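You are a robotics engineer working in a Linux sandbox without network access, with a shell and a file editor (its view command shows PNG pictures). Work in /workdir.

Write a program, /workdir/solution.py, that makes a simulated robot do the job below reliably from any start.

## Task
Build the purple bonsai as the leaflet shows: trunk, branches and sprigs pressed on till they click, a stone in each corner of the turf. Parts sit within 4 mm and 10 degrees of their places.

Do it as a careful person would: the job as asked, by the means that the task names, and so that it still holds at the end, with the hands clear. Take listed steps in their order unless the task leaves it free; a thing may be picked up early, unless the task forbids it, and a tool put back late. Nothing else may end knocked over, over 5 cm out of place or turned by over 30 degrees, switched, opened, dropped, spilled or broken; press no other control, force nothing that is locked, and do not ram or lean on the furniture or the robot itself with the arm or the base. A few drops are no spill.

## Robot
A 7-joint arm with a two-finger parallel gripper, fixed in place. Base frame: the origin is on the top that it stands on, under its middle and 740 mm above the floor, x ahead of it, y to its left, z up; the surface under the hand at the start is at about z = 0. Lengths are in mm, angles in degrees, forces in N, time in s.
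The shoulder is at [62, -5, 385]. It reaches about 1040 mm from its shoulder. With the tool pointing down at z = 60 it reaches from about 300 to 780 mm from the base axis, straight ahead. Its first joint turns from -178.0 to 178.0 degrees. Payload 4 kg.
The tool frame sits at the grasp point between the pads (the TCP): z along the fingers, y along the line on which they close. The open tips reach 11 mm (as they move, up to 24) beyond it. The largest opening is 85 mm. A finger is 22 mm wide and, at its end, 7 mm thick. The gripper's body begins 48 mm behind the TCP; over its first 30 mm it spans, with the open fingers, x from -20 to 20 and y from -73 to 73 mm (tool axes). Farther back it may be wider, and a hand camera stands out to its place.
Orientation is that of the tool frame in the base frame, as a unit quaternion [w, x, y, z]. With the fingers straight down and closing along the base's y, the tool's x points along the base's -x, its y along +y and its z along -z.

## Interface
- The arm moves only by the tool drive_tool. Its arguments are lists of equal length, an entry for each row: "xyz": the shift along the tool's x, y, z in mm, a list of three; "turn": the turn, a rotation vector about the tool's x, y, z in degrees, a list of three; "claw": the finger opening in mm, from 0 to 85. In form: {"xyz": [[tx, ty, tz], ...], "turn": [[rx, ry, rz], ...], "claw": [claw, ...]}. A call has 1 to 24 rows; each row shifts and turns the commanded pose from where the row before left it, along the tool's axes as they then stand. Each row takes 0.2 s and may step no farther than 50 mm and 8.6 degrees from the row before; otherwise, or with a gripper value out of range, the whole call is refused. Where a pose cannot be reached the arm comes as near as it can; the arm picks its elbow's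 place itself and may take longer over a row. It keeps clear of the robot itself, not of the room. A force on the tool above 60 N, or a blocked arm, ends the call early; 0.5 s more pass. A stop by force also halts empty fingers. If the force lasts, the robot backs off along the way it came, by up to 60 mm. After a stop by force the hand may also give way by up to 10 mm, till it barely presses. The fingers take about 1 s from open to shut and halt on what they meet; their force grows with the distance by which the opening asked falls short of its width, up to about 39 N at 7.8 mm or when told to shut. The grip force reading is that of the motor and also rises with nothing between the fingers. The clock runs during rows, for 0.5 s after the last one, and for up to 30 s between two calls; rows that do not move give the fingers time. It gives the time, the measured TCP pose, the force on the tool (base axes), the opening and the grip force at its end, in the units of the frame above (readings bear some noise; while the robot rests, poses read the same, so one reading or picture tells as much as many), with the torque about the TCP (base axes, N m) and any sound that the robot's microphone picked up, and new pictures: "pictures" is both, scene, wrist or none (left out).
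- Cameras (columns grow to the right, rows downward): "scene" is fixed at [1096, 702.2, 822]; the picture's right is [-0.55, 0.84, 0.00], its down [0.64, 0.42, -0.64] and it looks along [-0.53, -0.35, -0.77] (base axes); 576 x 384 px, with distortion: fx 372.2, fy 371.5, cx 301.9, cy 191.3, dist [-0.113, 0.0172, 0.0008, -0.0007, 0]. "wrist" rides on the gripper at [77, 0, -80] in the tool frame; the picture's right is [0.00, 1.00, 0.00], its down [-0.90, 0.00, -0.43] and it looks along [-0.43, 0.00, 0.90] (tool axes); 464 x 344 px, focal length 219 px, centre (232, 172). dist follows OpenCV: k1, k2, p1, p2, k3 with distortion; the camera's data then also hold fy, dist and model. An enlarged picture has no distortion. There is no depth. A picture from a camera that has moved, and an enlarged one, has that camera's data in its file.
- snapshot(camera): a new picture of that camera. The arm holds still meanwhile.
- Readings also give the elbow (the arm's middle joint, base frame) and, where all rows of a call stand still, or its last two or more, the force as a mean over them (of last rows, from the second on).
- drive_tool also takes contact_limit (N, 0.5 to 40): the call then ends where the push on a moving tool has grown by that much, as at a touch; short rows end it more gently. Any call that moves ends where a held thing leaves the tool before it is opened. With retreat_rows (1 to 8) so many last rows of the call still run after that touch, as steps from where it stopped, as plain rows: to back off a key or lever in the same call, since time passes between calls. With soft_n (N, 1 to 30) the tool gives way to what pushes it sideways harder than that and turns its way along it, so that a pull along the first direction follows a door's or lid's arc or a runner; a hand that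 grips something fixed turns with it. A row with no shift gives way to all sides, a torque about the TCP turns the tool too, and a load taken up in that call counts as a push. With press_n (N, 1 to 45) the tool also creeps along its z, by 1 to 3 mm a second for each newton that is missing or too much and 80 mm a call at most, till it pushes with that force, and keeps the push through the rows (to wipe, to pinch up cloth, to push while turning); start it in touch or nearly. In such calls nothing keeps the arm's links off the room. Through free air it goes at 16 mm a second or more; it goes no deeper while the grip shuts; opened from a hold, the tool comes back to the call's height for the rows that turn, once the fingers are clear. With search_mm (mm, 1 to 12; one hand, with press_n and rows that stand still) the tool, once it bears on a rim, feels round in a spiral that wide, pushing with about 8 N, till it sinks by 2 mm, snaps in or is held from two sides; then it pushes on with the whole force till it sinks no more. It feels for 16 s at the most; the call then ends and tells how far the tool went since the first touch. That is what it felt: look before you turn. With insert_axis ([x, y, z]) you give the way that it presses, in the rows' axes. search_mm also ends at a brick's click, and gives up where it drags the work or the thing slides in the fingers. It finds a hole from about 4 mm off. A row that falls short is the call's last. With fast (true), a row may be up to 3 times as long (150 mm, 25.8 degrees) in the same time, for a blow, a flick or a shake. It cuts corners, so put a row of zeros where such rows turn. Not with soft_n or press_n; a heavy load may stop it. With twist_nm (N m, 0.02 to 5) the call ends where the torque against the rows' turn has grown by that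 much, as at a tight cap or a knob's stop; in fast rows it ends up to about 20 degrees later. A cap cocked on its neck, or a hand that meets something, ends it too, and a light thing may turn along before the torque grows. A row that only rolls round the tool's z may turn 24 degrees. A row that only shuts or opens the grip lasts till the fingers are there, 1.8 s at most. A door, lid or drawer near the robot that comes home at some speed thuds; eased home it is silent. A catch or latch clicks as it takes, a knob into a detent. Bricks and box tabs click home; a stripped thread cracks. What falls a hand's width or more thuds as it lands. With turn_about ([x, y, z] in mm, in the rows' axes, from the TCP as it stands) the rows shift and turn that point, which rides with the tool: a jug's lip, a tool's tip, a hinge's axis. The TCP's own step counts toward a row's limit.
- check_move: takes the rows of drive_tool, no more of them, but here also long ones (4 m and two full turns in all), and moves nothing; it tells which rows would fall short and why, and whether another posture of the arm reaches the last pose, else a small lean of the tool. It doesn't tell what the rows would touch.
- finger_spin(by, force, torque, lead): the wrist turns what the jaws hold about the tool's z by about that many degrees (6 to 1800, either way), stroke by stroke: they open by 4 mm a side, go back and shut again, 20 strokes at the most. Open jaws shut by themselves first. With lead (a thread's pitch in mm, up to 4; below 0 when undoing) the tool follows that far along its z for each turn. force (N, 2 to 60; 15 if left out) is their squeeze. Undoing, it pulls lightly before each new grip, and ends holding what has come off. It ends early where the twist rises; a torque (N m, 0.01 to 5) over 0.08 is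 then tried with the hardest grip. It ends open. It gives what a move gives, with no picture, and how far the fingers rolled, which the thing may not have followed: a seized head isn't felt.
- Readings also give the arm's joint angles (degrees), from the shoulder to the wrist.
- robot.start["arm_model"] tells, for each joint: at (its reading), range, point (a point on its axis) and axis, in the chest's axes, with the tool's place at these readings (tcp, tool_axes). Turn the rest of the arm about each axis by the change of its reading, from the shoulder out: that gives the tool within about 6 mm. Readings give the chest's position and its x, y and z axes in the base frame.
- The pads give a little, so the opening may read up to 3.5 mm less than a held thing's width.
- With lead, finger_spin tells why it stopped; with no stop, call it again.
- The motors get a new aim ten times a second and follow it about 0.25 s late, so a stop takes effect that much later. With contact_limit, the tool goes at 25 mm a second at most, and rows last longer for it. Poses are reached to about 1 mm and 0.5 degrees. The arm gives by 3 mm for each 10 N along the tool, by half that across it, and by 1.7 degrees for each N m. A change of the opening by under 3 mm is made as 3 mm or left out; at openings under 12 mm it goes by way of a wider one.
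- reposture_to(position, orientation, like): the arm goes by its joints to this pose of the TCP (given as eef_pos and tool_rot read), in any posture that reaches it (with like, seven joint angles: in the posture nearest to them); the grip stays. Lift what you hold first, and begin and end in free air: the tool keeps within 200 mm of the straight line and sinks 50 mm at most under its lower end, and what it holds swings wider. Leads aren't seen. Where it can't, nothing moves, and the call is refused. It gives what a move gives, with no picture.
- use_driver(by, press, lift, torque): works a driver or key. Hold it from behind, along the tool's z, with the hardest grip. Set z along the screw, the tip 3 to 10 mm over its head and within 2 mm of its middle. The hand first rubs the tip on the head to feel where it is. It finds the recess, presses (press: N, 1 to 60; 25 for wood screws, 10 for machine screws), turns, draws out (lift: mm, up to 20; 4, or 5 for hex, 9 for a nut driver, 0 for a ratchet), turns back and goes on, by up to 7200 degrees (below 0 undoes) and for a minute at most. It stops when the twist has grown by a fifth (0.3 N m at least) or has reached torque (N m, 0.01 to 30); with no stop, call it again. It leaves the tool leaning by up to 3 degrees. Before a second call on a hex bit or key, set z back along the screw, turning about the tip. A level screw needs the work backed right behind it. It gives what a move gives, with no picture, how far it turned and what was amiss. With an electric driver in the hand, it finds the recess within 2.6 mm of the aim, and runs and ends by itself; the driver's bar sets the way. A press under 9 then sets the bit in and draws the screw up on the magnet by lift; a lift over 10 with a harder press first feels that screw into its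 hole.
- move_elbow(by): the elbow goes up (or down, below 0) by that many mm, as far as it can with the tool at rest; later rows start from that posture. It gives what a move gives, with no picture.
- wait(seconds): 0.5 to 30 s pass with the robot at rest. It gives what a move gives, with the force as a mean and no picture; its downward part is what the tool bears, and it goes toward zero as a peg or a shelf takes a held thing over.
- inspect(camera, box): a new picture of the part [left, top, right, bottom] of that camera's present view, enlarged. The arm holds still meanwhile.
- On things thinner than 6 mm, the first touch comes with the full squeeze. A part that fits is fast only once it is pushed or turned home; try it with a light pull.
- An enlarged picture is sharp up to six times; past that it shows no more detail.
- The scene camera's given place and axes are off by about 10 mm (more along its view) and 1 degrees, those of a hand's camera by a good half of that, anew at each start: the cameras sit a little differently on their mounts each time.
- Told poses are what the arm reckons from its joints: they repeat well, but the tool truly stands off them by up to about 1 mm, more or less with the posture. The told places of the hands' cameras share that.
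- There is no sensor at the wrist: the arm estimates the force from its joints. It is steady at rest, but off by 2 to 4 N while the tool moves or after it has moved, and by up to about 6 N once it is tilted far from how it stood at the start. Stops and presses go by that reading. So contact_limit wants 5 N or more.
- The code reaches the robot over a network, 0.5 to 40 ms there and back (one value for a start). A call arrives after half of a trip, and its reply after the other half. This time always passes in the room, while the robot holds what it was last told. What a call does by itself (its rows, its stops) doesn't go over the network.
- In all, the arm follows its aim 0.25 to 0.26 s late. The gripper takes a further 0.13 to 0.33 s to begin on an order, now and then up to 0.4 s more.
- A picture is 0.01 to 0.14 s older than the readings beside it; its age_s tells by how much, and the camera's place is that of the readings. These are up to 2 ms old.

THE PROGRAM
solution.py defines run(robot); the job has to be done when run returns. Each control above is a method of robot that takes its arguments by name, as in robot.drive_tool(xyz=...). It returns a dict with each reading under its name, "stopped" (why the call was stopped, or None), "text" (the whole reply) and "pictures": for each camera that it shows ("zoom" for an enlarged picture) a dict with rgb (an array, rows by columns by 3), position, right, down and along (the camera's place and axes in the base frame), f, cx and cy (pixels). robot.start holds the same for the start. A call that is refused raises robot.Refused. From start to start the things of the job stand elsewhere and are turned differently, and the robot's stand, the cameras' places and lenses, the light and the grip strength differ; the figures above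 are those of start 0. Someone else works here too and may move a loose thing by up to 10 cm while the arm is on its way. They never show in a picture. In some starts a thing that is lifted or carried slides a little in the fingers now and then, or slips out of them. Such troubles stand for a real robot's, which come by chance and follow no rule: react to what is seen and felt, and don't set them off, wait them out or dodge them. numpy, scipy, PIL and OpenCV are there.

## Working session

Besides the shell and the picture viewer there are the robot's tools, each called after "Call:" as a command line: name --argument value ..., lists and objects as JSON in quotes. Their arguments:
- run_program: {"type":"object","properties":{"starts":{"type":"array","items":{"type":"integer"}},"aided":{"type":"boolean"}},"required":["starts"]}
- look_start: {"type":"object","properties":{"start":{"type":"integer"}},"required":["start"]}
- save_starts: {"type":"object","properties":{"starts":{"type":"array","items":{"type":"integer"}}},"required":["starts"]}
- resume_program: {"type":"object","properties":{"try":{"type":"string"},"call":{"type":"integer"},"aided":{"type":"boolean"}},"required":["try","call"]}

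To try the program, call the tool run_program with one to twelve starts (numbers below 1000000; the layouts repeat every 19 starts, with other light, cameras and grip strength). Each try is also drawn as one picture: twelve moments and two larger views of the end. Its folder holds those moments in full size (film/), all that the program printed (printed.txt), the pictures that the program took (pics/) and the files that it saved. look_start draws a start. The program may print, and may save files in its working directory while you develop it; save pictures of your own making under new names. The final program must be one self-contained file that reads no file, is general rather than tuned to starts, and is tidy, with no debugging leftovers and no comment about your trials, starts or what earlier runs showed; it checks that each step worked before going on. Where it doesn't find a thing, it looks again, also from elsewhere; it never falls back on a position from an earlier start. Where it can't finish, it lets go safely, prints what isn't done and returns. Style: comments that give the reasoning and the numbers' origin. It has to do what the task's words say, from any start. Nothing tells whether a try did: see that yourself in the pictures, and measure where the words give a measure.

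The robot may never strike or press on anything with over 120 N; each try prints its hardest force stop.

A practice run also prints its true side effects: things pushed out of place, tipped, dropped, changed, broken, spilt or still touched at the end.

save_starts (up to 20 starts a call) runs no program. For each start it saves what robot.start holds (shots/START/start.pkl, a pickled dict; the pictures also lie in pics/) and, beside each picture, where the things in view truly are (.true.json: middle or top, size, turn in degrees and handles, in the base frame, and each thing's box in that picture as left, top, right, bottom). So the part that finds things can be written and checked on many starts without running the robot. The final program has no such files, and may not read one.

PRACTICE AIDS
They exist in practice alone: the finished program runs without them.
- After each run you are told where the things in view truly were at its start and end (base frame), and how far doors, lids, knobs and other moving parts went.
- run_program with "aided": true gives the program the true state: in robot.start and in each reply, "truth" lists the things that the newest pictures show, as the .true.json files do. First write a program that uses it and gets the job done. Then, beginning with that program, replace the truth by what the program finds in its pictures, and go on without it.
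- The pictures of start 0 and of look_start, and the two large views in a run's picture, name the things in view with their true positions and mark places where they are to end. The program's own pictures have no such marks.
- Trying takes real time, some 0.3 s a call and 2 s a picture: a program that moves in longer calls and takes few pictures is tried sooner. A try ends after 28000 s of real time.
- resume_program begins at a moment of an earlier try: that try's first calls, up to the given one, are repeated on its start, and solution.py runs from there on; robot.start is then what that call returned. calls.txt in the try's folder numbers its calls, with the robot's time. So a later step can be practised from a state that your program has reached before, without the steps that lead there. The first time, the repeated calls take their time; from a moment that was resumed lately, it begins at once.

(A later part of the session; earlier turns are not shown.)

```bash
cd /workdir && cat src/00_head.py src/05_dev.py src/20_vision.py
```

```text
from copy import copy
from functools import cached_property, lru_cache

import cv2
import numpy as np
from scipy import ndimage
from scipy.optimize import least_squares
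from scipy.sparse.csgraph import dijkstra
from scipy.spatial import ConvexHull, cKDTree
from scipy.spatial.transform import Rotation

# ---------------------------------------------------------------- geometry
# Poses are 4 x 4 matrices, lengths mm, angles degrees unless said otherwise.

EX, EY, UP = np.eye(3)


def unit(v):
    v = np.asarray(v, float)
    return v / np.maximum(np.linalg.norm(v, axis=-1, keepdims=True), 1e-12)


def norm(v):
    return np.linalg.norm(v, axis=-1)


def rot(vector):
    """Rotation matrix of a rotation vector in degrees."""
    return Rotation.from_rotvec(np.radians(vector)).as_matrix()


def rotvec(matrix):
    return np.degrees(Rotation.from_matrix(matrix).as_rotvec())


def pose(place=(0, 0, 0), axes=np.eye(3)):
    place, axes = np.asarray(place, float), np.asarray(axes, float)
    out = np.zeros(np.broadcast_shapes(place.shape[:-1], axes.shape[:-2]) + (4, 4))
    out[..., :3, :3], out[..., :3, 3], out[..., 3, 3] = axes, place, 1
    return out


def inv(T):
    back = np.swapaxes(T[..., :3, :3], -1, -2)
    return pose(-(back @ T[..., :3, 3:])[..., 0], back)


def apply(T, points):
    """Points (n x 3, or one) carried by a pose or by a stack of poses."""
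    points = np.asarray(points, float)
    if points.ndim == 1:
        return T[..., :3, :3] @ points + T[..., :3, 3]
    return points @ np.swapaxes(T[..., :3, :3], -1, -2) + T[..., None, :3, 3]


def shifted(T, by):
    return pose(T[..., :3, 3] + by, T[..., :3, :3])


def nudged(T, six, about=None):
    """T shifted by six[:3] and turned by six[3:] (base axes) about a point, by default its origin."""
    about = T[:3, 3] if about is None else about
    turn = rot(six[3:6])
    return pose(turn @ (T[:3, 3] - about) + about + six[:3], turn @ T[:3, :3])


def frame_zy(z, y):
    """Axes with this z, and y as near to the given one as can be."""
    z = unit(z)
    x = unit(np.cross(y, z))
    return np.stack([x, np.cross(z, x), np.broadcast_to(z, x.shape)], -1)


def heading(azimuth, elevation=0.0):
    a, e = np.broadcast_arrays(np.radians(azimuth), np.radians(elevation))
    return np.stack([np.cos(a) * np.cos(e), np.sin(a) * np.cos(e), np.sin(e)], -1)


def azimuth_of(v):
    return np.degrees(np.arctan2(v[..., 1], v[..., 0]))


def wrap(angle):
    return (angle + 180.0) % 360.0 - 180.0


def angle_between(a, b):
    return np.degrees(np.arccos(np.clip(np.sum(unit(a) * unit(b), -1), -1, 1)))


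def gap(A, B):
    """Distance and angle between two poses."""
    return norm(A[:3, 3] - B[:3, 3]), norm(rotvec(A[:3, :3].T @ B[:3, :3]))


def between(A, B, share):
    turn = rotvec(A[:3, :3].T @ B[:3, :3])
    return pose(A[:3, 3] + share * (B[:3, 3] - A[:3, 3]), A[:3, :3] @ rot(share * turn))


import pickle, time, sys  # DEV
np.set_printoptions(precision=1, suppress=True, linewidth=200)  # DEV
DEV = dict(file=None, views=[], tag="", robot=None, t0=time.time())  # DEV
def log(*a):  # DEV
    if DEV["robot"] is None: return  # DEV
    if DEV["file"] is None: DEV["file"] = open("log.txt", "w")  # DEV
    print("%4d" % (time.time() - DEV["t0"]), *a, file=DEV["file"], flush=True)  # DEV
def brief(r):  # DEV
    known = ("t:", "eef_pos", "tool_rot", "ft_force", "mean force", "moment", "grip", "joint angles", "elbow", "chest")  # DEV
    extra = " | ".join(l for l in r["text"].splitlines() if not l.startswith(known))  # DEV
    return "t%.0f %s F%s w%.1f %s" % (r["t"], r["eef_pos"], r["ft_force"], r["grip_width"], extra[:330])  # DEV
def keep(view, picture, arm):  # DEV
    view.number = len(DEV["views"]) + 1  # DEV
    DEV["views"].append(dict({k: v for k, v in picture.items() if k != "rgb"}, tool=view.tool, pose=view.pose, opening=arm.opening, q=arm.joints, arm_tool=arm.tool, tag=DEV["tag"], sum=int(picture["rgb"].sum())))  # DEV
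    log("picture", view.number, DEV["tag"], "f%d" % picture["f"])  # DEV
def save(name, thing):  # DEV
    pickle.dump(thing, open(name + ".pkl", "wb"))  # DEV
def note_truth(name, mine=None):  # DEV
    things = DEV.get("truth") or []  # DEV
    things = things["things"] if isinstance(things, dict) else things  # DEV
    near = [t for t in things if name in t["name"]]  # DEV
    if near and mine is not None: near = [min(near, key=lambda t: norm(np.array(t["centre"]) - mine[:3, 3]))]  # DEV
    if near: log("   truth", [(t["centre"], t["yaw"], t["tilt"]) for t in near], "" if mine is None else ("mine", mine[:3, 3], mine[:3, 0].round(2).tolist(), mine[:3, 2].round(2).tolist()))  # DEV
# ---------------------------------------------------------------- pictures and model fitting

# The hand camera's nominal place and axes (right, down, along) in the tool frame, from the robot's description.
NOMINAL_MOUNT = pose([77, 0, -80], frame_zy([-0.4305, 0, 0.9026], [-0.9026, 0, -0.4305]))
MOUNT_PLAY = np.array([6, 6, 12, 0.7, 0.7, 0.7])  # its mounting error, from the same source
ARM_PLAY = np.array([0.3, 0.3, 0.3, 0.05, 0.05, 0.05])  # how far a told tool pose is off, from posture to posture
SCENE_PLAY = np.array([1, 1, 1, 0.1, 0.1, 0.1])  # the same for the scene camera, once it is calibrated

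# For each colour, the mix of red, green and blue that drops across its outline against wood, turf or black.
COLOUR_MIX = {
    "black": (-0.7, -0.3, 0), "white": (0, 0.2, 0.8), "grey": (0.5, 0, 0.5), "green": (-1.0, 1.3, -0.3),
    "red": (0.8, -1.0, 0.2), "yellow": (0.4, 0.6, -1.2), "blue": (-0.7, 0, 0.7), "lilac": (0.2, -1.5, 1.3),
    "hidden": (0, 0, 0),  # hides what is behind it, but its own outline is not trusted
}
COLOURS = list(COLOUR_MIX)


def colour_masks(rgb):
    """How far each pixel is inside each colour class. Ratios of channels stand changes of light: the wood has
    red : green : blue of about 1 : 0.83 : 0.61, its shadows are browner, and white has 1 : 0.97 : 0.9."""
    r, g, b = cv2.split(cv2.GaussianBlur(rgb, (0, 0), 0.6) + 5)
    bright = max(np.percentile(r[::4, ::4], 85), 150)
    warm = (b / r)[::4, ::4][(r > 0.6 * bright)[::4, ::4]]
    warm = warm[(warm > 0.45) & (warm < 0.76)]
    pale = 1.25 * np.clip(np.median(warm) if warm.size > 300 else 0.62, 0.57, 0.68)  # between wood and white, in this light
    return dict(
        white=np.minimum.reduce([(b / r - pale) / 0.04, (r / g - 0.87) / 0.04, (g / bright - 0.55) / 0.08]),
        black=np.minimum((0.55 - r / bright) / 0.08, (0.3 * r + 4 - np.abs(r - b)) / 5),
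        wood=np.minimum.reduce([(pale - b / r) / 0.04, (1 - g / r) / 0.03, (g / r - 0.6) / 0.05, (r / bright - 0.4) / 0.08]),
        lilac=(np.minimum(r, b) / g - 1.1) / 0.07,
        purple=(np.minimum(r, b) / g - 1.55) / 0.15,
        stem=np.minimum(np.minimum(r, b) / g - 1.08, 1.6 - np.minimum(r, b) / g) / 0.07,
        pallor=b / r * np.clip(r / bright / 0.6, 0, 1),  # not a class: stones are paler than the table, boards less pale
        green=(g / np.maximum(r, b) - 1.07) / 0.07,
        red=np.minimum((r / np.maximum(g, b) - 1.85) / 0.2, (r - 60) / 15),
        yellow=np.minimum.reduce([(g / b - 2.1) / 0.25, (g / r - 0.68) / 0.04, (r - 70) / 15]),
        blue=np.minimum((b / r - 1.5) / 0.2, (g / r - 1.1) / 0.1))


class View:
    """A picture with its camera, and the body of the robot, which hides things in it. The hand camera's views
    also know the tool pose they were taken from."""

    def __init__(self, picture, screen, tool=None, mount=None):
        self.rgb = picture["rgb"].astype(np.float32)
        self.size = np.array(self.rgb.shape[1::-1])
        self.focal = np.array([picture["f"], picture.get("fy", picture["f"])])
        self.centre = np.array([picture["cx"], picture["cy"]]) - 0.5  # told from the corner of the first pixel
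        self.dist = np.array(picture.get("dist", [0] * 5), float)
        self.tool, self.screens = tool, [screen]
        self.pose = told_camera(picture) if tool is None else tool @ mount
        self.play = SCENE_PLAY if tool is None else ARM_PLAY
        self.masks = {}

    def behind(self, screens):
        """The same view with more things in it that only hide others."""
        view = copy(self)
        view.screens, view.masks = self.screens + screens, {}
        return view

    def mask(self, colour):
        """A picture that is 1 where the colour is, -1 where it is not, and 0 where the view is hidden."""
        if not self.masks:
            free = (paint(self, self.screens)[0] < 0).astype(np.float32)
            self.masks = {name: np.clip(value, -1, 1) * free for name, value in colour_masks(self.rgb).items()}
            self.masks["open"] = free
        return self.masks[colour]

    def probe(self, colour, points, leeway=0):
        """The colour's mask at these points; 0 outside the picture. With leeway, it falls off over so many mm."""
        pixels, depth = self.project(points)
        if not leeway:
            return sample(self.mask(colour), pixels, 0) * (depth > 5)
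        if (colour, "distance") not in self.masks:
            self.masks[colour, "distance"] = cv2.distanceTransform((self.mask(colour) <= 0).astype(np.uint8), cv2.DIST_L2, 3)
        miss = sample(self.masks[colour, "distance"], pixels) * depth / self.focal[0]
        return np.maximum(1 - 2 * miss / leeway, -1) * self.probe("open", points)

    def blobs(self, colour, least=3):
        """Middles and areas of the patches of a colour, the largest first."""
        _, _, stats, middles = cv2.connectedComponentsWithStats((self.mask(colour) > 0).astype(np.uint8))
        order = 1 + np.argsort(-stats[1:, cv2.CC_STAT_AREA])
        order = order[stats[order, cv2.CC_STAT_AREA] >= least]
        return middles[order], stats[order, cv2.CC_STAT_AREA]

    def project(self, points):
        """Pixels and depths of points."""
        local = (points - self.pose[:3, 3]) @ self.pose[:3, :3]
        depth = local[..., 2]
        flat = local[..., :2] / np.maximum(depth, 1.0)[..., None]
        if self.dist.any():
            r2 = np.minimum(np.sum(flat ** 2, -1, keepdims=True), 2.0)
            flat = flat * (1 + self.dist[0] * r2 + self.dist[1] * r2 ** 2)
        return flat * self.focal + self.centre, depth

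    def rays(self, pixels):
        bent = (np.asarray(pixels, float) - self.centre) / self.focal
        flat = bent
        for _ in range(8 if self.dist.any() else 0):
            r2 = np.sum(flat ** 2, -1, keepdims=True)
            flat = bent / (1 + self.dist[0] * r2 + self.dist[1] * r2 ** 2)
        return unit(np.concatenate([flat, np.ones_like(flat[..., :1])], -1) @ self.pose[:3, :3].T)

    def on_level(self, pixels, z):
        """Where the rays of these pixels meet the level z."""
        rays = self.rays(pixels)
        return self.pose[:3, 3] + rays * ((z - self.pose[2, 3]) / np.minimum(rays[..., 2], -0.02))[..., None]

    def shows(self, points, border=2):
        pixels, depth = self.project(points)
        return (depth > 5) & np.all((pixels >= border) & (pixels <= self.size - 1 - border), -1)


def told_camera(picture):
    axes = np.stack([picture["right"], picture["down"], picture["along"]], 1)
    return pose(picture["position"], Rotation.from_matrix(axes).as_matrix())


def sample(image, pixels, outside=None):
    """The image's values at pixel positions of any shape, interpolated."""
    flat = np.ascontiguousarray(np.clip(pixels, -1e4, 1e4), np.float32).reshape(-1, 2)
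    width = 1024  # remap wants a two-dimensional map of moderate size
    grid = np.zeros((len(flat) // width + 1, width, 2), np.float32)
    grid.reshape(-1, 2)[:len(flat)] = flat
    mode = dict(borderMode=cv2.BORDER_REPLICATE) if outside is None else dict(borderValue=(outside,) * 4)
    values = cv2.remap(image, grid, None, cv2.INTER_LINEAR, **mode)
    return values.reshape((-1,) + image.shape[2:])[:len(flat)].reshape(pixels.shape[:-1] + image.shape[2:])


def ring(centre, radius, count=32):
    return np.asarray(centre, float) + radius * heading(np.arange(count) * 360.0 / count)


def drum(x, y, low, high, radius, top_radius=None, count=32):
    """The corners of an upright cylinder or cone."""
    return np.vstack([ring([x, y, low], radius, count), ring([x, y, high], top_radius or radius, count)])


def block(xs, ys, zs):
    return np.array([[x, y, z] for x in xs for y in ys for z in zs], float)


class Shape:
    """What a thing looks like: convex solids (colour, corners) and black limbs, chains of balls (x, y, z, radius)."""

    def __init__(self, solids, limbs=()):
        self.solids = [(COLOURS.index(colour), np.asarray(corners, float)) for colour, corners in solids]
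        self.limbs = [np.asarray(limb, float) for limb in limbs]

    def pieces(self, eye):
        """Convex pieces (colour, corners) that have the thing's outline as seen from this point of its frame."""
        out = list(self.solids)
        circle = ring([0, 0, 0], 1.0, 16)
        for limb in self.limbs:
            facing = frame_zy(limb[:, :3] - eye, unit([0.31, 0.83, 0.47]))
            discs = limb[:, None, :3] + limb[:, 3, None, None] * (circle @ np.swapaxes(facing, 1, 2))
            out += [(COLOURS.index("black"), discs[k:k + 2].reshape(-1, 3)) for k in range(len(limb) - 1)]
        return out


class Body:
    """A shape at a pose: in the base frame or, if held, in the tool frame. A fit may move it by about `play`
    (three shifts, three turns, one standard deviation, along its frame's parent axes); None keeps it still."""

    def __init__(self, shape, at, play=None, held=False, pivot=(0, 0, 0)):
        self.shape, self.pose, self.held, self.pivot = shape, at, held, np.array(pivot, float)
        self.play = None if play is None else np.array(play, float)
        self.match, self.seen, self.spread = 0.0, 0, np.full(6, np.inf)

    def placed(self, view):
        return view.tool @ self.pose if self.held else self.pose


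def screen_of(solids, at=np.eye(4), held=False):
    return Body(Shape([("hidden", corners) for corners in solids]), at, held=held)


def paint(view, bodies):
    """Paints the bodies' pieces from far to near. Returns the picture of piece numbers (-1: none) and the pieces
    as (body number, piece number, colour, corners, pixels, outline's corner numbers)."""
    pieces = []
    for number, body in enumerate(bodies):
        T = body.placed(view)
        for index, (colour, corners) in enumerate(body.shape.pieces(apply(inv(T), view.pose[:3, 3]))):
            corners = apply(T, corners)
            pixels, depth = view.project(corners)
            if depth.min() > 5 and (pixels.max(0) > 0).all() and (pixels.min(0) < view.size).all():
                hull = cv2.convexHull(pixels.astype(np.float32), returnPoints=False)[:, 0]
                pieces.append((norm(corners - view.pose[:3, 3]).max(), (number, index, colour, corners, pixels, hull)))
    pieces = [piece for _, piece in sorted(pieces, key=lambda p: -p[0])]
    label = np.full(view.size[::-1], -1, np.int32)
    for k, (_, _, _, _, pixels, hull) in enumerate(pieces):
        cv2.fillConvexPoly(label, np.round(np.clip(pixels[hull], -3e4, 3e4) * 16).astype(np.int32), k, shift=4)
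    return label, pieces


def outline(view, bodies, spacing=4.0):
    """Points along the visible outlines, a few pixels apart, as a dict of arrays; None if there are none."""
    label, pieces = paint(view, bodies)
    rows = []
    for k, (number, index, colour, corners, pixels, hull) in enumerate(pieces):
        if COLOURS[colour] == "hidden" or len(hull) < 3:
            continue
        after = np.roll(hull, -1)
        side = pixels[after] - pixels[hull]
        length = norm(side)
        ends = np.cumsum(length)
        along = np.arange((k * 0.618 % 1) * spacing, ends[-1], spacing)
        edge = np.searchsorted(ends, along)
        share = 1 - (ends[edge] - along) / np.maximum(length[edge], 1e-9)
        rows.append(np.column_stack([
            corners[hull[edge]] + share[:, None] * (corners[after[edge]] - corners[hull[edge]]),
            unit(side[edge, ::-1] * [1, -1]), np.tile([number, index, colour], (len(edge), 1)),
            hull[edge], after[edge], share]))
    if not rows:
        return None
    rows = np.vstack(rows)
    rows = rows[view.shows(rows[:, :3], 5)]
    pixels, normal, colour = view.project(rows[:, :3])[0], rows[:, 3:5], rows[:, 7]
    colour_of = np.array([p[2] for p in pieces] + [-1])

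    def colour_at(offset):
        u, v = np.round(pixels + offset * normal).astype(int).T
        return colour_of[label[v, u]]

    # Only edges count that have the piece's colour on their inside and another one outside.
    outside, hidden = colour_at(1.6), COLOURS.index("hidden")
    keep = (colour_at(-1.2) == colour) & (outside != hidden) & (outside != colour) & (colour_at(3.5) != colour)
    if not keep.any():
        return None
    rows, mixes = rows[keep], np.array(list(COLOUR_MIX.values()))
    return dict(point=rows[:, :3], normal=rows[:, 3:5], body=rows[:, 5].astype(int), piece=rows[:, 6].astype(int),
                mix=mixes[rows[:, 7].astype(int)] - mixes[outside[keep]], corners=rows[:, 8:10].astype(int), share=rows[:, 10])


def measure_outline(view, bodies, reach):
    """The outline's points, each with how far outside it (pixels, within reach mm) the picture has its edge,
    how clear that edge is (0 to 1) and how that distance changes as the point moves (pixels per mm)."""
    o = outline(view, bodies)
    if o is None:
        return None
    pixels, depth = view.project(o["point"])
    o["scale"] = view.focal[0] / depth
    step = np.maximum(reach * o["scale"] / 10, 0.4)
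    ticks = np.arange(-12, 13)
    line = sample(view.rgb, pixels[:, None] + (step[:, None] * ticks)[..., None] * o["normal"][:, None])
    profile = np.einsum("nkc,nc->nk", line, o["mix"])
    drop = np.pad(profile[:, :-4] + profile[:, 1:-3] - profile[:, 3:-1] - profile[:, 4:], ((0, 0), (2, 2)), "edge") / 2
    best = np.clip(np.argmax(drop * np.exp(-0.5 * (ticks / 9) ** 2), 1), 3, 21)
    left, middle, right = (drop[np.arange(len(best)), best + k] for k in (-1, 0, 1))
    fine = np.clip(0.5 * (right - left) / np.maximum(2 * middle - left - right, 1e-3), -1, 1)
    o["offset"] = (ticks[best] + fine) * step
    o["clear"] = np.clip((middle / np.minimum(step / 0.7, 1) - 8) / 30, 0, 1)  # grain makes drops of up to 8 levels
    slope = np.sum(o["normal"] * (pixels - view.centre) / view.focal, 1)
    o["pull"] = o["scale"][:, None] * (np.column_stack([o["normal"], -slope]) @ view.pose[:3, :3].T)
    return o


def twist_rows(o, rows, about, axes=np.eye(3)):
    """How the offsets of these rows change with a shift (mm) and a turn (degrees) about a point, along given axes."""
    pull = o["pull"][rows]
    return np.hstack([pull @ axes, np.radians(np.cross(o["point"][rows] - about, pull)) @ axes])


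def fit(bodies, views, reaches=(3, 2, 1.2, 0.8, 0.6), mount=None):
    """Moves the bodies till their outlines lie on the pictures' edges, searching less far in each round.
    Each view's tool pose may give a little. With a mount, that is fitted too and returned."""
    count = len(bodies)
    first_view = 6 * count + 6
    play = np.concatenate([np.full(6, 1e-4) if b.play is None else b.play for b in bodies]
                          + [MOUNT_PLAY if mount is not None else np.full(6, 1e-4)]
                          + [np.r_[view.play, 0.4] for view in views])  # the last: blur fattens outlines, in pixels
    state = np.zeros(len(play))
    starts, tools = [b.pose for b in bodies], [v.tool for v in views]
    cameras = [v.pose for v in views]
    first_mount = mount
    for reach in list(reaches) + [None]:
        H, g = np.diag(play ** -2.0), -state / play ** 2
        good, seen = np.zeros(count), np.zeros(count)
        for k, view in enumerate(views):
            cast = bodies + view.screens
            o = measure_outline(view, cast, reach or reaches[-1])
            if o is None:
                continue
            J = np.zeros((len(o["offset"]), len(play)))
            column = first_view + 7 * k
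            for number, body in enumerate(cast):
                rows = o["body"] == number
                if number < count:
                    J[rows, 6 * number:6 * number + 6] = twist_rows(
                        o, rows, apply(body.placed(view), body.pivot), view.tool[:3, :3] if body.held else np.eye(3))
                if not body.held:
                    J[rows, column:column + 6] = -twist_rows(o, rows, (cameras[k] if tools[k] is None else tools[k])[:3, 3])
            if view.tool is not None:
                J[:, 6 * count:first_view] = -twist_rows(o, slice(None), view.pose[:3, 3], view.tool[:3, :3])
            J[:, column + 6] = 1
            error = o["offset"] - state[column + 6]
            width = np.maximum(0.3 * (reach or reaches[-1]) * o["scale"], 0.5)
            weight = o["clear"] / (1 + (error / width) ** 2) ** 2 / np.maximum(width, 1.0) ** 2
            H += J.T @ (J * weight[:, None])
            g += J.T @ (weight * error)
            np.add.at(good, o["body"], (o["clear"] > 0.2) & (np.abs(error) < np.maximum(0.55 * o["scale"], 0.9)))
            np.add.at(seen, o["body"], 1)
        if reach is None:
            break
        state += np.linalg.solve(H, g)
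        for number, body in enumerate(bodies):
            body.pose = nudged(starts[number], state[6 * number:6 * number + 6], apply(starts[number], body.pivot))
        if mount is not None:
            mount = nudged(first_mount, state[6 * count:first_view])
        for k, view in enumerate(views):
            give = state[first_view + 7 * k:]
            if tools[k] is None:
                view.pose = nudged(cameras[k], give)
            else:
                view.tool = nudged(tools[k], give)
                view.pose = view.tool @ (inv(tools[k]) @ cameras[k] if mount is None else mount)
    spread = np.sqrt(np.diag(np.linalg.inv(H)))
    for number, body in enumerate(bodies):
        body.seen, body.match = int(seen[number]), good[number] / max(seen[number], 1)
        body.spread = spread[6 * number:6 * number + 6]
    for view, tool, camera in zip(views, tools, cameras):
        view.fitted = view.pose
        view.tool, view.pose = tool, camera if mount is None or tool is None else tool @ mount
    return mount
```

```bash
cd /workdir && cat src/10_kin.py src/30_hand.py src/40_parts.py
```

```text
# ---------------------------------------------------------------- kinematics

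def axis_turns(axis, angles):
    """Rotation matrices about one axis for an array of angles."""
    cross = np.cross(np.eye(3), axis)
    a = np.radians(angles)[..., None, None]
    return np.eye(3) + np.sin(a) * cross + (1 - np.cos(a)) * (cross @ cross)


class Kinematics:
    """The arm of robot.start["arm_model"], brought back to its zero posture (straight up)."""

    def __init__(self, start):
        model = start["arm_model"]
        chest = pose(start["chest position"], np.array(start["chest axes"]).T)
        points = apply(chest, model["point"])
        axes = unit(np.array(model["axis"]) @ chest[:3, :3].T)
        tool = chest @ pose(model["tcp"], Rotation.from_matrix(np.array(model["tool_axes"]).T).as_matrix())
        for j, angle in enumerate(model["at"]):
            turn = rot(-angle * axes[j])
            undo = pose(points[j] - turn @ points[j], turn)
            points[j + 1:], axes[j + 1:] = apply(undo, points[j + 1:]), axes[j + 1:] @ turn.T
            tool = undo @ tool
        self.points, self.axes, self.tool = points, axes, tool
        self.low, self.high = np.array(model["range"], float).T
        self.shoulder = np.array([points[0, 0], points[0, 1], points[1, 2]])
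        self.upper, self.fore = points[3, 2] - points[1, 2], points[5, 2] - points[3, 2]
        self.hand = tool[2, 3] - points[5, 2]

    def chain(self, q):
        """Tool poses, joint points and joint axes for postures q (... x 7)."""
        q = np.asarray(q, float)
        R, p = np.eye(3), np.zeros(3)
        points, axes = [], []
        for j in range(7):
            points.append(np.broadcast_to(R @ self.points[j] + p, q.shape[:-1] + (3,)))
            axes.append(np.broadcast_to(R @ self.axes[j], q.shape[:-1] + (3,)))
            R = R @ axis_turns(self.axes[j], q[..., j])
            p = points[-1] - R @ self.points[j]
        return pose(p, R) @ self.tool, np.stack(points, -2), np.stack(axes, -2)

    def forward(self, q):
        return self.chain(q)[0]

    def refine(self, T, q, rounds=6):
        """The postures nearest to q that reach T (damped Newton), and by how many mm they miss."""
        q = np.array(q, float)
        for step in range(rounds + 1):
            now, points, axes = self.chain(q)
            turn = 0.5 * np.cross(now[..., :3, :3], T[..., :3, :3], axis=-2).sum(-1)
            error = np.concatenate([T[..., :3, 3] - now[..., :3, 3], 300 * turn], -1)  # 300 mm weigh as 1 rad
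            if step == rounds:
                return q, norm(error)
            J = np.concatenate([np.cross(axes, now[..., None, :3, 3] - points), 300 * axes], -1)
            Jt = np.swapaxes(J, -1, -2)
            move = (J @ np.linalg.solve(Jt @ J + 100 * np.eye(6), error[..., None]))[..., 0]
            q = np.clip(q + np.clip(np.degrees(move), -15, 15), self.low, self.high)

    def postures(self, T, swivels=(0, -25, 25, -50, 50)):
        """Closed-form postures (poses x swivels*2 x 7) of the arm without its 12 mm link offsets,
        for elbows swung so far from straight up and both wrist flips; NaN where out of reach."""
        reach = T[:, :3, 3] - self.hand * T[:, :3, 2] - self.shoulder
        d = norm(reach)
        bend = (d ** 2 - self.upper ** 2 - self.fore ** 2) / (2 * self.upper * self.fore)
        q4 = np.arccos(np.where(np.abs(bend) < 1, bend, np.nan))[:, None]
        lift = np.arctan2(self.fore * np.sin(q4), self.upper + self.fore * np.cos(q4))[..., None]
        line = unit(reach)[:, None]
        side = unit(np.cross(UP, line))
        s = np.radians(swivels)[None, :, None]
        hinge = np.cos(s) * side - np.sin(s) * np.cross(line, side)
        upper = np.cos(lift) * line + np.sin(lift) * np.cross(line, hinge)
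        elbow = np.stack([np.cross(hinge, upper), hinge, upper], -1)
        # Of the shoulder's two solutions, the one whose first joint faces the wrist.
        sign = np.where(np.sum(upper[..., :2] * line[..., :2], -1) < 0, -1.0, 1.0)
        q1, q2, q3 = self.euler(elbow, sign)
        wrist = np.swapaxes(elbow @ axis_turns(EY, np.degrees(q4)), -1, -2) @ (T[:, None, :3, :3] @ self.tool[:3, :3].T)
        out = []
        for flip in (1.0, -1.0):
            q5, q6, q7 = self.euler(wrist, flip)
            out.append(np.stack([q1, q2, -q3, np.broadcast_to(q4, q1.shape), -q5, q6, -q7], -1))
        return np.degrees(np.concatenate(out, 1))

    @staticmethod
    def euler(R, sign):
        """Angles of R = Rz Ry Rz, the middle one with the given sign."""
        return (np.arctan2(sign * R[..., 1, 2], sign * R[..., 0, 2]), sign * np.arccos(np.clip(R[..., 2, 2], -1, 1)),
                np.arctan2(sign * R[..., 2, 1], -sign * R[..., 2, 0]))

    def slack(self, q):
        """Degrees left to the nearest joint limit; NaN postures get a large negative value."""
        return np.nan_to_num(np.minimum(q - self.low, self.high - q).min(-1), nan=-999)


# ---------------------------------------------------------------- the gripper

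def tip_depth(opening):
    """How far the fingertips reach beyond the TCP: they ride on 57 mm links, from 11 mm when open to 24 when shut."""
    return np.sqrt(57.15 ** 2 - (opening / 2 - 5.5) ** 2) - 32.55


@lru_cache(None)
def hand_boxes(opening):
    """The hand as boxes (low corner, high corner) in the tool frame, measured in pictures of it. Pads come first."""
    h, t = opening / 2, tip_depth(opening)
    finger = [[(-11, h, t - 38), (11, h + 6.5, t)],  # pad
              [(-8, h + 6.5, t - 38), (8, h + 14, t - 6)],  # the finger behind it
              [(-19.5, h, t - 56), (19.5, h + 17, t - 38)],  # inner knuckle
              [(-14, h + 17, t - 56), (14, h + 33, t - 39)],  # outer knuckle
              [(-20, h, -95), (20, max(h + 33, 66), t - 56)]]  # linkage
    boxes = []
    for low, high in finger:
        boxes += [[low, high], [(low[0], -high[1], low[2]), (high[0], -low[1], high[2])]]
    boxes += [[(-20, -43, -95), (20, 43, -48)],  # palm
              [(-32, -40, -100), (32, 40, -62)],  # housing
              [(-38, -38, -250), (38, 38, -92)],  # wrist
              [(-57, -19, -122), (-36, 19, -80)],  # box on the wrist's back
              [(36, -20, -125), (101, 20, -74)],  # hand camera and its bracket
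              [(30, -47, -178), (82, 47, -125)]]  # the arm's own camera housing
    return np.array(boxes, float)


@lru_cache(None)
def hand_corners(opening):
    return np.vstack([block(*box.T) for box in hand_boxes(opening)])


def hand_body(opening):
    """The fingers and the palm as the hand camera sees them: they hide a little more than their boxes."""
    solids = [block(*zip(low - 1, high + 1)) for low, high in hand_boxes(round(opening))[:8]]
    solids.append(block((-20, 26), (-85, 85), (-56, -46)))
    return screen_of(solids, held=True)


def robot_body(kin, q, opening):
    """The whole robot as the scene camera sees it, with room for that camera's own error."""
    tool, points, _ = kin.chain(q)
    ball = np.vstack([drum(0, 0, -45, 45, 40, count=8), ring([0, 0, 0], 60, 8)])
    joints = [[60, 0, 140], points[1], points[3], points[5], tool[:3, 3] - 220 * tool[:3, 2]]
    solids = [np.vstack([ball + a, ball + b]) for a, b in zip(joints, joints[1:])]
    solids += [apply(tool, block(*zip(low - 3, high + 3))) for low, high in hand_boxes(round(opening))]
    solids += [block((-97, 123), (-135, 220), (50, 104)), drum(-55, 175, 100, 600, 35, count=8)]
    return screen_of(solids)


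def gap_to_balls(tools, opening, balls, boxes=slice(None), most=40.0):
    """For each tool pose, the least distance (up to `most`) from the hand's boxes to the balls (x, y, z, radius)."""
    gaps = np.full(len(tools), most)
    low, high = hand_boxes(opening)[boxes].astype(np.float32).transpose(1, 0, 2)
    for first in range(0, len(tools), 256):
        some = tools[first:first + 256]
        local = apply(inv(some), balls[:, :3]).astype(np.float32)
        roomy = (most + balls[:, 3:]).astype(np.float32)
        which, ball = np.nonzero(np.all((local > low.min(0) - roomy) & (local < high.max(0) + roomy), -1))
        points, least = local[which, ball], np.full(len(which), np.inf, np.float32)
        for a, b in zip(low, high):
            outside = np.maximum(np.maximum(a - points, points - b), 0)
            least = np.minimum(least, np.einsum("nk,nk->n", outside, outside))
        np.minimum.at(gaps, first + which, np.sqrt(least) - balls[ball, 3])
    return gaps


PIN_LENGTH, PEG_LENGTH = 11.5, 13.0
ALL_ROUND = np.arange(0, 360, 15.0)


def drum_balls(x, y, low, high, radius):
    """Balls (x, y, z, radius) that fill an upright cylinder, for collision checks."""
    r = min(radius, (high - low) / 2, max(0.42 * radius, 4.0))
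    levels = np.linspace(low + r, high - r, int((high - low - 2 * r) / r) + 2)
    count = int(np.ceil(2 * np.pi * (radius - r) / r)) if radius - r > 2 else 0
    if count == 0:
        return np.array([[x, y, z, radius] for z in np.clip(levels, low + radius / 2, high - radius / 2)])
    middles = np.vstack([ring([x, y, z], radius - r, count) for z in levels] + [[x, y, low + r], [x, y, high - r]])
    return np.column_stack([middles, np.full(len(middles), r)])


def chain_balls(chain, spacing=4.0):
    chain = np.asarray(chain, float)
    along = np.r_[0, np.cumsum(norm(np.diff(chain[:, :3], axis=0)))]
    at = np.linspace(0, along[-1], int(along[-1] / spacing) + 2)
    return np.column_stack([np.interp(at, along, column) for column in chain.T])


def loop_balls(corners, radius, spacing):
    return chain_balls([(*corner, radius) for corner in (*corners, corners[0])], spacing)


def placed_balls(T, balls):
    return np.column_stack([apply(T, balls[:, :3]), balls[:, 3]])


def grips_on(middle, axis, width, cost, rounds=ALL_ROUND, leans=ALL_ROUND, depths=(7, 14)):
    """Ways to pinch a cylinder: the closing line turned round its axis, the fingers leant about that line (at 0
    they point against the axis), their tips so deep past the middle. Rows of (tool pose, width, cost)."""
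    axis = unit(axis)
    first = frame_zy(-axis, EY if abs(axis[1]) < 0.9 else EX)
    return [(pose(middle, rot(axis * turn) @ first @ rot([0, lean, 0])) @ pose([0, 0, depth - tip_depth(width)]), width,
             cost + 0.3 * (depth == min(depths))) for turn in rounds for lean in leans for depth in depths]


class Kind:
    """A sort of part: its look, its bulk, and how to hold it. `firm` grips serve to put it in its place,
    `loose` ones only to lay it down another way."""

    def __init__(self, name, shape, balls, firm=(), loose=(), spare=12, pins=(), core=None, collars=()):
        self.name, self.shape, self.balls, self.spare, self.pins = name, shape, np.vstack(balls), spare, pins
        self.firm, self.loose, self.core, self.collars = firm, loose, core, dict(collars)
        self.middle = (self.balls[:, :3].min(0) + self.balls[:, :3].max(0)) / 2
        self.reach = np.max(norm(self.balls[:, :3] - self.middle) + self.balls[:, 3])

    @cached_property
    def grips(self):
        """The grips that really pinch the part, and whose hand clears it when coming in `spare` mm wider."""
        tools, widths, costs = (np.array(column) for column in zip(*self.firm, *self.loose))
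        # Limbs are bent and knotty: the pads meet whatever stands out most between them.
        x, y, z = apply(inv(tools), self.balls[:, :3]).transpose(2, 0, 1)
        tip = tip_depth(widths)[:, None]
        aside = np.hypot(np.maximum(np.abs(x) - 11, 0), np.maximum(np.abs(z - tip + 19) - 19, 0))
        between_pads = (aside < self.balls[:, 3]) & (np.abs(y) < widths[:, None] / 2 + 8)
        bulge = np.sqrt(np.maximum(self.balls[:, 3] ** 2 - aside ** 2, 0))
        high, low = np.where(between_pads, y + bulge, -99).max(1), np.where(between_pads, y - bulge, 99).min(1)
        knotty = high - low - widths
        tools = tools @ pose(np.outer((high + low) / 2 * (knotty > 1), EY))
        free = knotty < 6
        widths = widths + 3 * np.ceil(np.maximum(knotty - 1, 0) / 3)
        for width in np.unique(widths[free]):
            rows = free & (widths == width)
            gaps = [gap_to_balls(tools[rows], width, self.balls, slice(2, None), most=5) + 1]
            gaps += [gap_to_balls(tools[rows] @ pose([0, 0, -back]), width + self.spare, self.balls, most=5)
                     for back in (0, 15, 30, 50)]
            free[rows] = np.min(gaps, 0) > 2.5
        return dict(tool=tools[free], width=widths[free], cost=(costs + 0.2 * np.maximum(knotty, 0))[free],
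                    firm=(np.arange(len(free)) < len(self.firm))[free])

    @cached_property
    def rests(self):
        """The poses in which it lies safely on a level top at z = 0, its middle over the origin: the faces of its
        hull that have the centre of mass well inside. A sprig lies on any side of its crown."""
        if self is STONE:
            return [np.eye(4)]
        if self is SPRIG:
            return list(pose([-30, 0, 21.5], rot(90 * EY) @ axis_turns(UP, ALL_ROUND[::2])))
        corners = np.vstack([corners for _, corners in self.shape.pieces(np.array([1e4, 0, 0]))])
        centre = np.average(self.balls[:, :3], 0, self.balls[:, 3] ** 2)
        rests = []
        for plane in ConvexHull(corners).equations:
            T = pose(axes=frame_zy(-plane[:3], unit([0.31, 0.83, 0.47])).T)
            points = apply(T, corners - centre)
            feet = points[points[:, 2] < points[:, 2].min() + 0.5, :2]
            inside = -ConvexHull(feet, qhull_options="QJ").equations[:, 2].max() if len(feet) > 3 else 0
            if inside > 1.2 and -points[:, 2].min() < 42 and all(angle_between(T[2, :3], other[2, :3]) > 10 for other in rests):
                rests.append(shifted(T, np.r_[-apply(T, self.middle)[:2], -apply(T, corners)[:, 2].min()]))
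        return rests


def twig_solids(x, y, z):
    """A twig's end: a black cup with its top at z, and the green pin on it."""
    return [("green", drum(x, y, z, z + PIN_LENGTH, 2.35, count=16)), ("black", drum(x, y, z - 7.8, z, 4.35, 5.75, 16))]


def twig_balls(x, y, z):
    return np.vstack([chain_balls([(x, y, z, 2.4), (x, y, z + PIN_LENGTH - 2, 2.4)], 3), [x, y, z - 3.5, 6]])


def limb_grips(chain, nodes, cost, coarse):
    chain, angles = np.array(chain, float), ALL_ROUND[::2 if coarse else 1]
    return [grip for k in nodes for grip in grips_on(
        chain[k, :3], chain[k + 1, :3] - chain[k - 1, :3], round(2 * chain[k, 3]), cost, angles, angles, (6,) if coarse else (7, 14))]


def branch_kind(name, colour, limbs, pins):
    """Held by its socket, a branch takes the press straight along the peg."""
    solids = [(colour, drum(0, 0, 0, 10.2, 10.37)), ("black", drum(0, 0, 10.2, 25, 10.15))]
    balls = [drum_balls(0, 0, 0, 25, 10.3)] + [chain_balls(limb) for limb in limbs] + [twig_balls(*pin) for pin in pins]
    loose = limb_grips(limbs[0], (3, 7), 0.5, True) + limb_grips(limbs[1], (3,), 1, True) + limb_grips(limbs[2], (3,), 1, True)
    return Kind(name, Shape(solids + [s for pin in pins for s in twig_solids(*pin)], limbs), balls,
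                grips_on([0, 0, 15], UP, 21, 0), loose, pins=pins, collars={colour: (0, 0, 5)})


# The tops of the trunk's collars, with the heading of the branch that goes on each; and its own pin.
STUBS = {"red": ((-40, 0, 62), 180), "yellow": ((42, 0, 82), 0), "blue": ((-2, 42, 102), 90)}
TRUNK_TIP = (0, -12, 166)


def trunk_kind():
    solids = [("black", drum(0, 0, 0, 39, 15.5))] + twig_solids(*TRUNK_TIP)
    balls = [drum_balls(0, 0, 0, 39, 15.5), twig_balls(*TRUNK_TIP)] + [chain_balls(limb) for limb in TRUNK_LIMBS]
    loose = limb_grips(TRUNK_LIMBS[0], (13,), 1, True)
    for colour, ((x, y, z), _) in STUBS.items():
        solids += [(colour, drum(x, y, z - 7.9, z, 10.45)), ("black", drum(x, y, z - 12.9, z - 7.9, 7.5, 10.05)),
                   ("hidden", block((x - 4.3, x + 4.3), (y - 4.3, y + 4.3), (z, z + PEG_LENGTH)))]  # mirrors its surroundings
        balls += [drum_balls(x, y, z - 10, z, 10.45), drum_balls(x, y, z, z + PEG_LENGTH, 5)]
        loose += grips_on([x, y, z - 4], UP, 21, 1, ALL_ROUND[::2], ALL_ROUND[::2], (6,))
    firm = grips_on([0, 0, 24], UP, 31, 0) + limb_grips(TRUNK_LIMBS[0], (7, 10), 0.6, False)
    return Kind("trunk", Shape(solids, TRUNK_LIMBS), balls, firm, loose, pins=[TRUNK_TIP],
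                collars={colour: top - 4 * UP for colour, (top, _) in STUBS.items()})


CROWN = np.array([0, 0, 43.0])  # the middle of a sprig's crown, which is 42 mm thick and 36 mm long


def sprig_shape(squeeze=1.0):
    """The smooth stem is what can be measured; the ragged crown only hides it. A grip flattens both (along y)."""
    crown = np.vstack([ring([0, 0, z], radius, 16) for z, radius in ((21, 12), (28, 22), (43, 26), (58, 21), (65, 9))])
    return Shape([("lilac", drum(0, 0, 0, 24, 5.9) * [1, squeeze, 1]), ("hidden", crown)])


def sprig_kind():
    # Only a stem that leans toward the hand camera is seen past the crown.
    firm = [(tool, width, cost + 2.0 * np.clip(1 + tool[2, 0] / 0.4, 0, 1) + 1.0 * (tool[2, 2] > 0.1))
            for tool, width, cost in grips_on(CROWN, UP, 42, 0, depths=(10, 16))]
    return Kind("sprig", sprig_shape(), [drum_balls(0, 0, 24, 60, 21.5), drum_balls(0, 0, 0, 26, 6)], firm,
                grips_on([0, 0, 8], UP, 12, 1, depths=(8,)), spare=14)


def stone_kind():
    girth = np.array([(-17.6, -1, 0), (-14.8, 8.5, 0), (-9, 11.2, 0), (0, 12.8, 0), (8.5, 13, 0), (14.8, 10, 0), (17.8, 3.7, 0),
                      (18, -3.7, 0), (15.3, -9.8, 0), (8.5, -13.2, 0), (0, -13.8, 0), (-7.5, -12.8, 0)])
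    solid = np.vstack([scale * girth + z * UP for z, scale in ((0.5, 0.55), (5, 0.9), (11, 1), (16.5, 0.82), (20, 0.46))])
    balls = [[x, y, 10, 10] for x in (-7, 0, 7) for y in (-3.3, 3.3)]
    grips = [grip for axis, width, cost in ((EX, 27, 0), (EY, 35, 0.7)) for grip in grips_on(
        [0, 0, 10], axis, width, cost, (-10, 0, 10, 170, 180, 190), depths=(3, 5.5))]
    # From above; tilted pads would roll it a little.
    firm = [(tool, width, cost + 0.5 * (abs(tool[2, 1]) > 0.1)) for tool, width, cost in grips if tool[2, 2] < -0.65]
    return Kind("stone", Shape([("white", solid)]), [balls], firm)


def rounded(a, b, radius, z):
    """The outline of a level rectangle with half sides a and b and round corners."""
    return np.vstack([[sx * (a - radius), sy * (b - radius), z] + radius * heading(np.arange(0, 91, 15.0) + 90 * quarter)
                      for quarter, (sx, sy) in enumerate([(1, 1), (-1, 1), (-1, -1), (1, -1)])])


# The planter's origin is the middle of its foot; its label faces -y, and the peg stands 10 mm left of the middle.
TURF, RIM = 56.0, 73.7
TRUNK_SEAT = pose([-10, 0, 64.6])
STONE_PLACES = [pose([x, y, TURF]) for x in (-74, 74) for y in (-34, 34)]


def planter_kind():
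    lip = np.vstack([rounded(113, 68.1, 12.6, RIM), rounded(114.7, 69.8, 14.3, RIM - 1.7), rounded(114.7, 69.8, 14.3, 58.4)])
    pot = np.vstack([rounded(108, 63, 14, 58.4), rounded(100, 55, 14, 0)])
    shape = Shape([("white", lip), ("hidden", pot), ("grey", drum(-10, 0, 64.4, 64.6, 19.2))])
    walls = [loop_balls(rounded(110.4, 65.4, 10, RIM - 4.5), 4.6, 5), loop_balls(rounded(108.5, 63.5, 10, 60), 6.3, 8)]
    return Kind("planter", shape, walls + [drum_balls(-10, 0, 52, 64.6, 19.2), drum_balls(-10, 0, 64, 82, 7.5)],
                core=block((-108, 108), (-63, 63), (0, TURF - 1)))


def board_kind(name, a, b, pegs, radius):
    """A board 14 mm thick with half sides a and b, and pegs 13 mm high. Its edges are faint, hence 2 mm more bulk."""
    core = block((-a, a), (-b, b), (0, BOARD_TOP))
    balls = [loop_balls(block((5 - a, a - 5), (5 - b, b - 5), [7])[[0, 1, 3, 2]], 7, 6)]
    balls += [[[x, y, z, radius] for z in (17, 23)] for x, y in pegs]
    return Kind(name, Shape([]), balls, pins=[(x, y, BOARD_TOP + 4) for x, y in pegs], core=core)


BOARD_TOP = 14.0
BOARDS = [board_kind("sprig board", 100, 135, block((-75, 0, 75), (-112.5, -37.5, 37.5, 112.5), [0])[:, :2], 4),
          board_kind("branch board", 115, 150, [(-76, 85), (65, 75), (30, -6), (-33, -121)], 8)]


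PLANTER, STONE, TRUNK, SPRIG = planter_kind(), stone_kind(), trunk_kind(), sprig_kind()
BRANCHES = {
    "red": branch_kind("long branch", "red", LONG_LIMBS, [(100, 0, 44), (57, 34, 56), (52, -34, 62)]),
    "yellow": branch_kind("short branch", "yellow", SHORT_LIMBS, [(84, 0, 42), (40, -34, 54), (42, 34, 60)]),
    "blue": branch_kind("forked branch", "blue", FORKED_LIMBS, [(72, 0, 44), (26, 31, 58), (30, -31, 62)])}


class Part(Body):
    def __init__(self, kind, at, play=(4, 4, 4, 6, 6, 6)):
        super().__init__(kind.shape, at, play, pivot=kind.middle)
        self.kind, self.views = kind, []
        self.tried, self.failures = 0, 0  # how often each grip on it, and the part as a whole, has failed

    @property
    def middle(self):
        return apply(self.pose, self.kind.middle)

    @property
    def balls(self):
        return placed_balls(self.pose, self.kind.balls)
```

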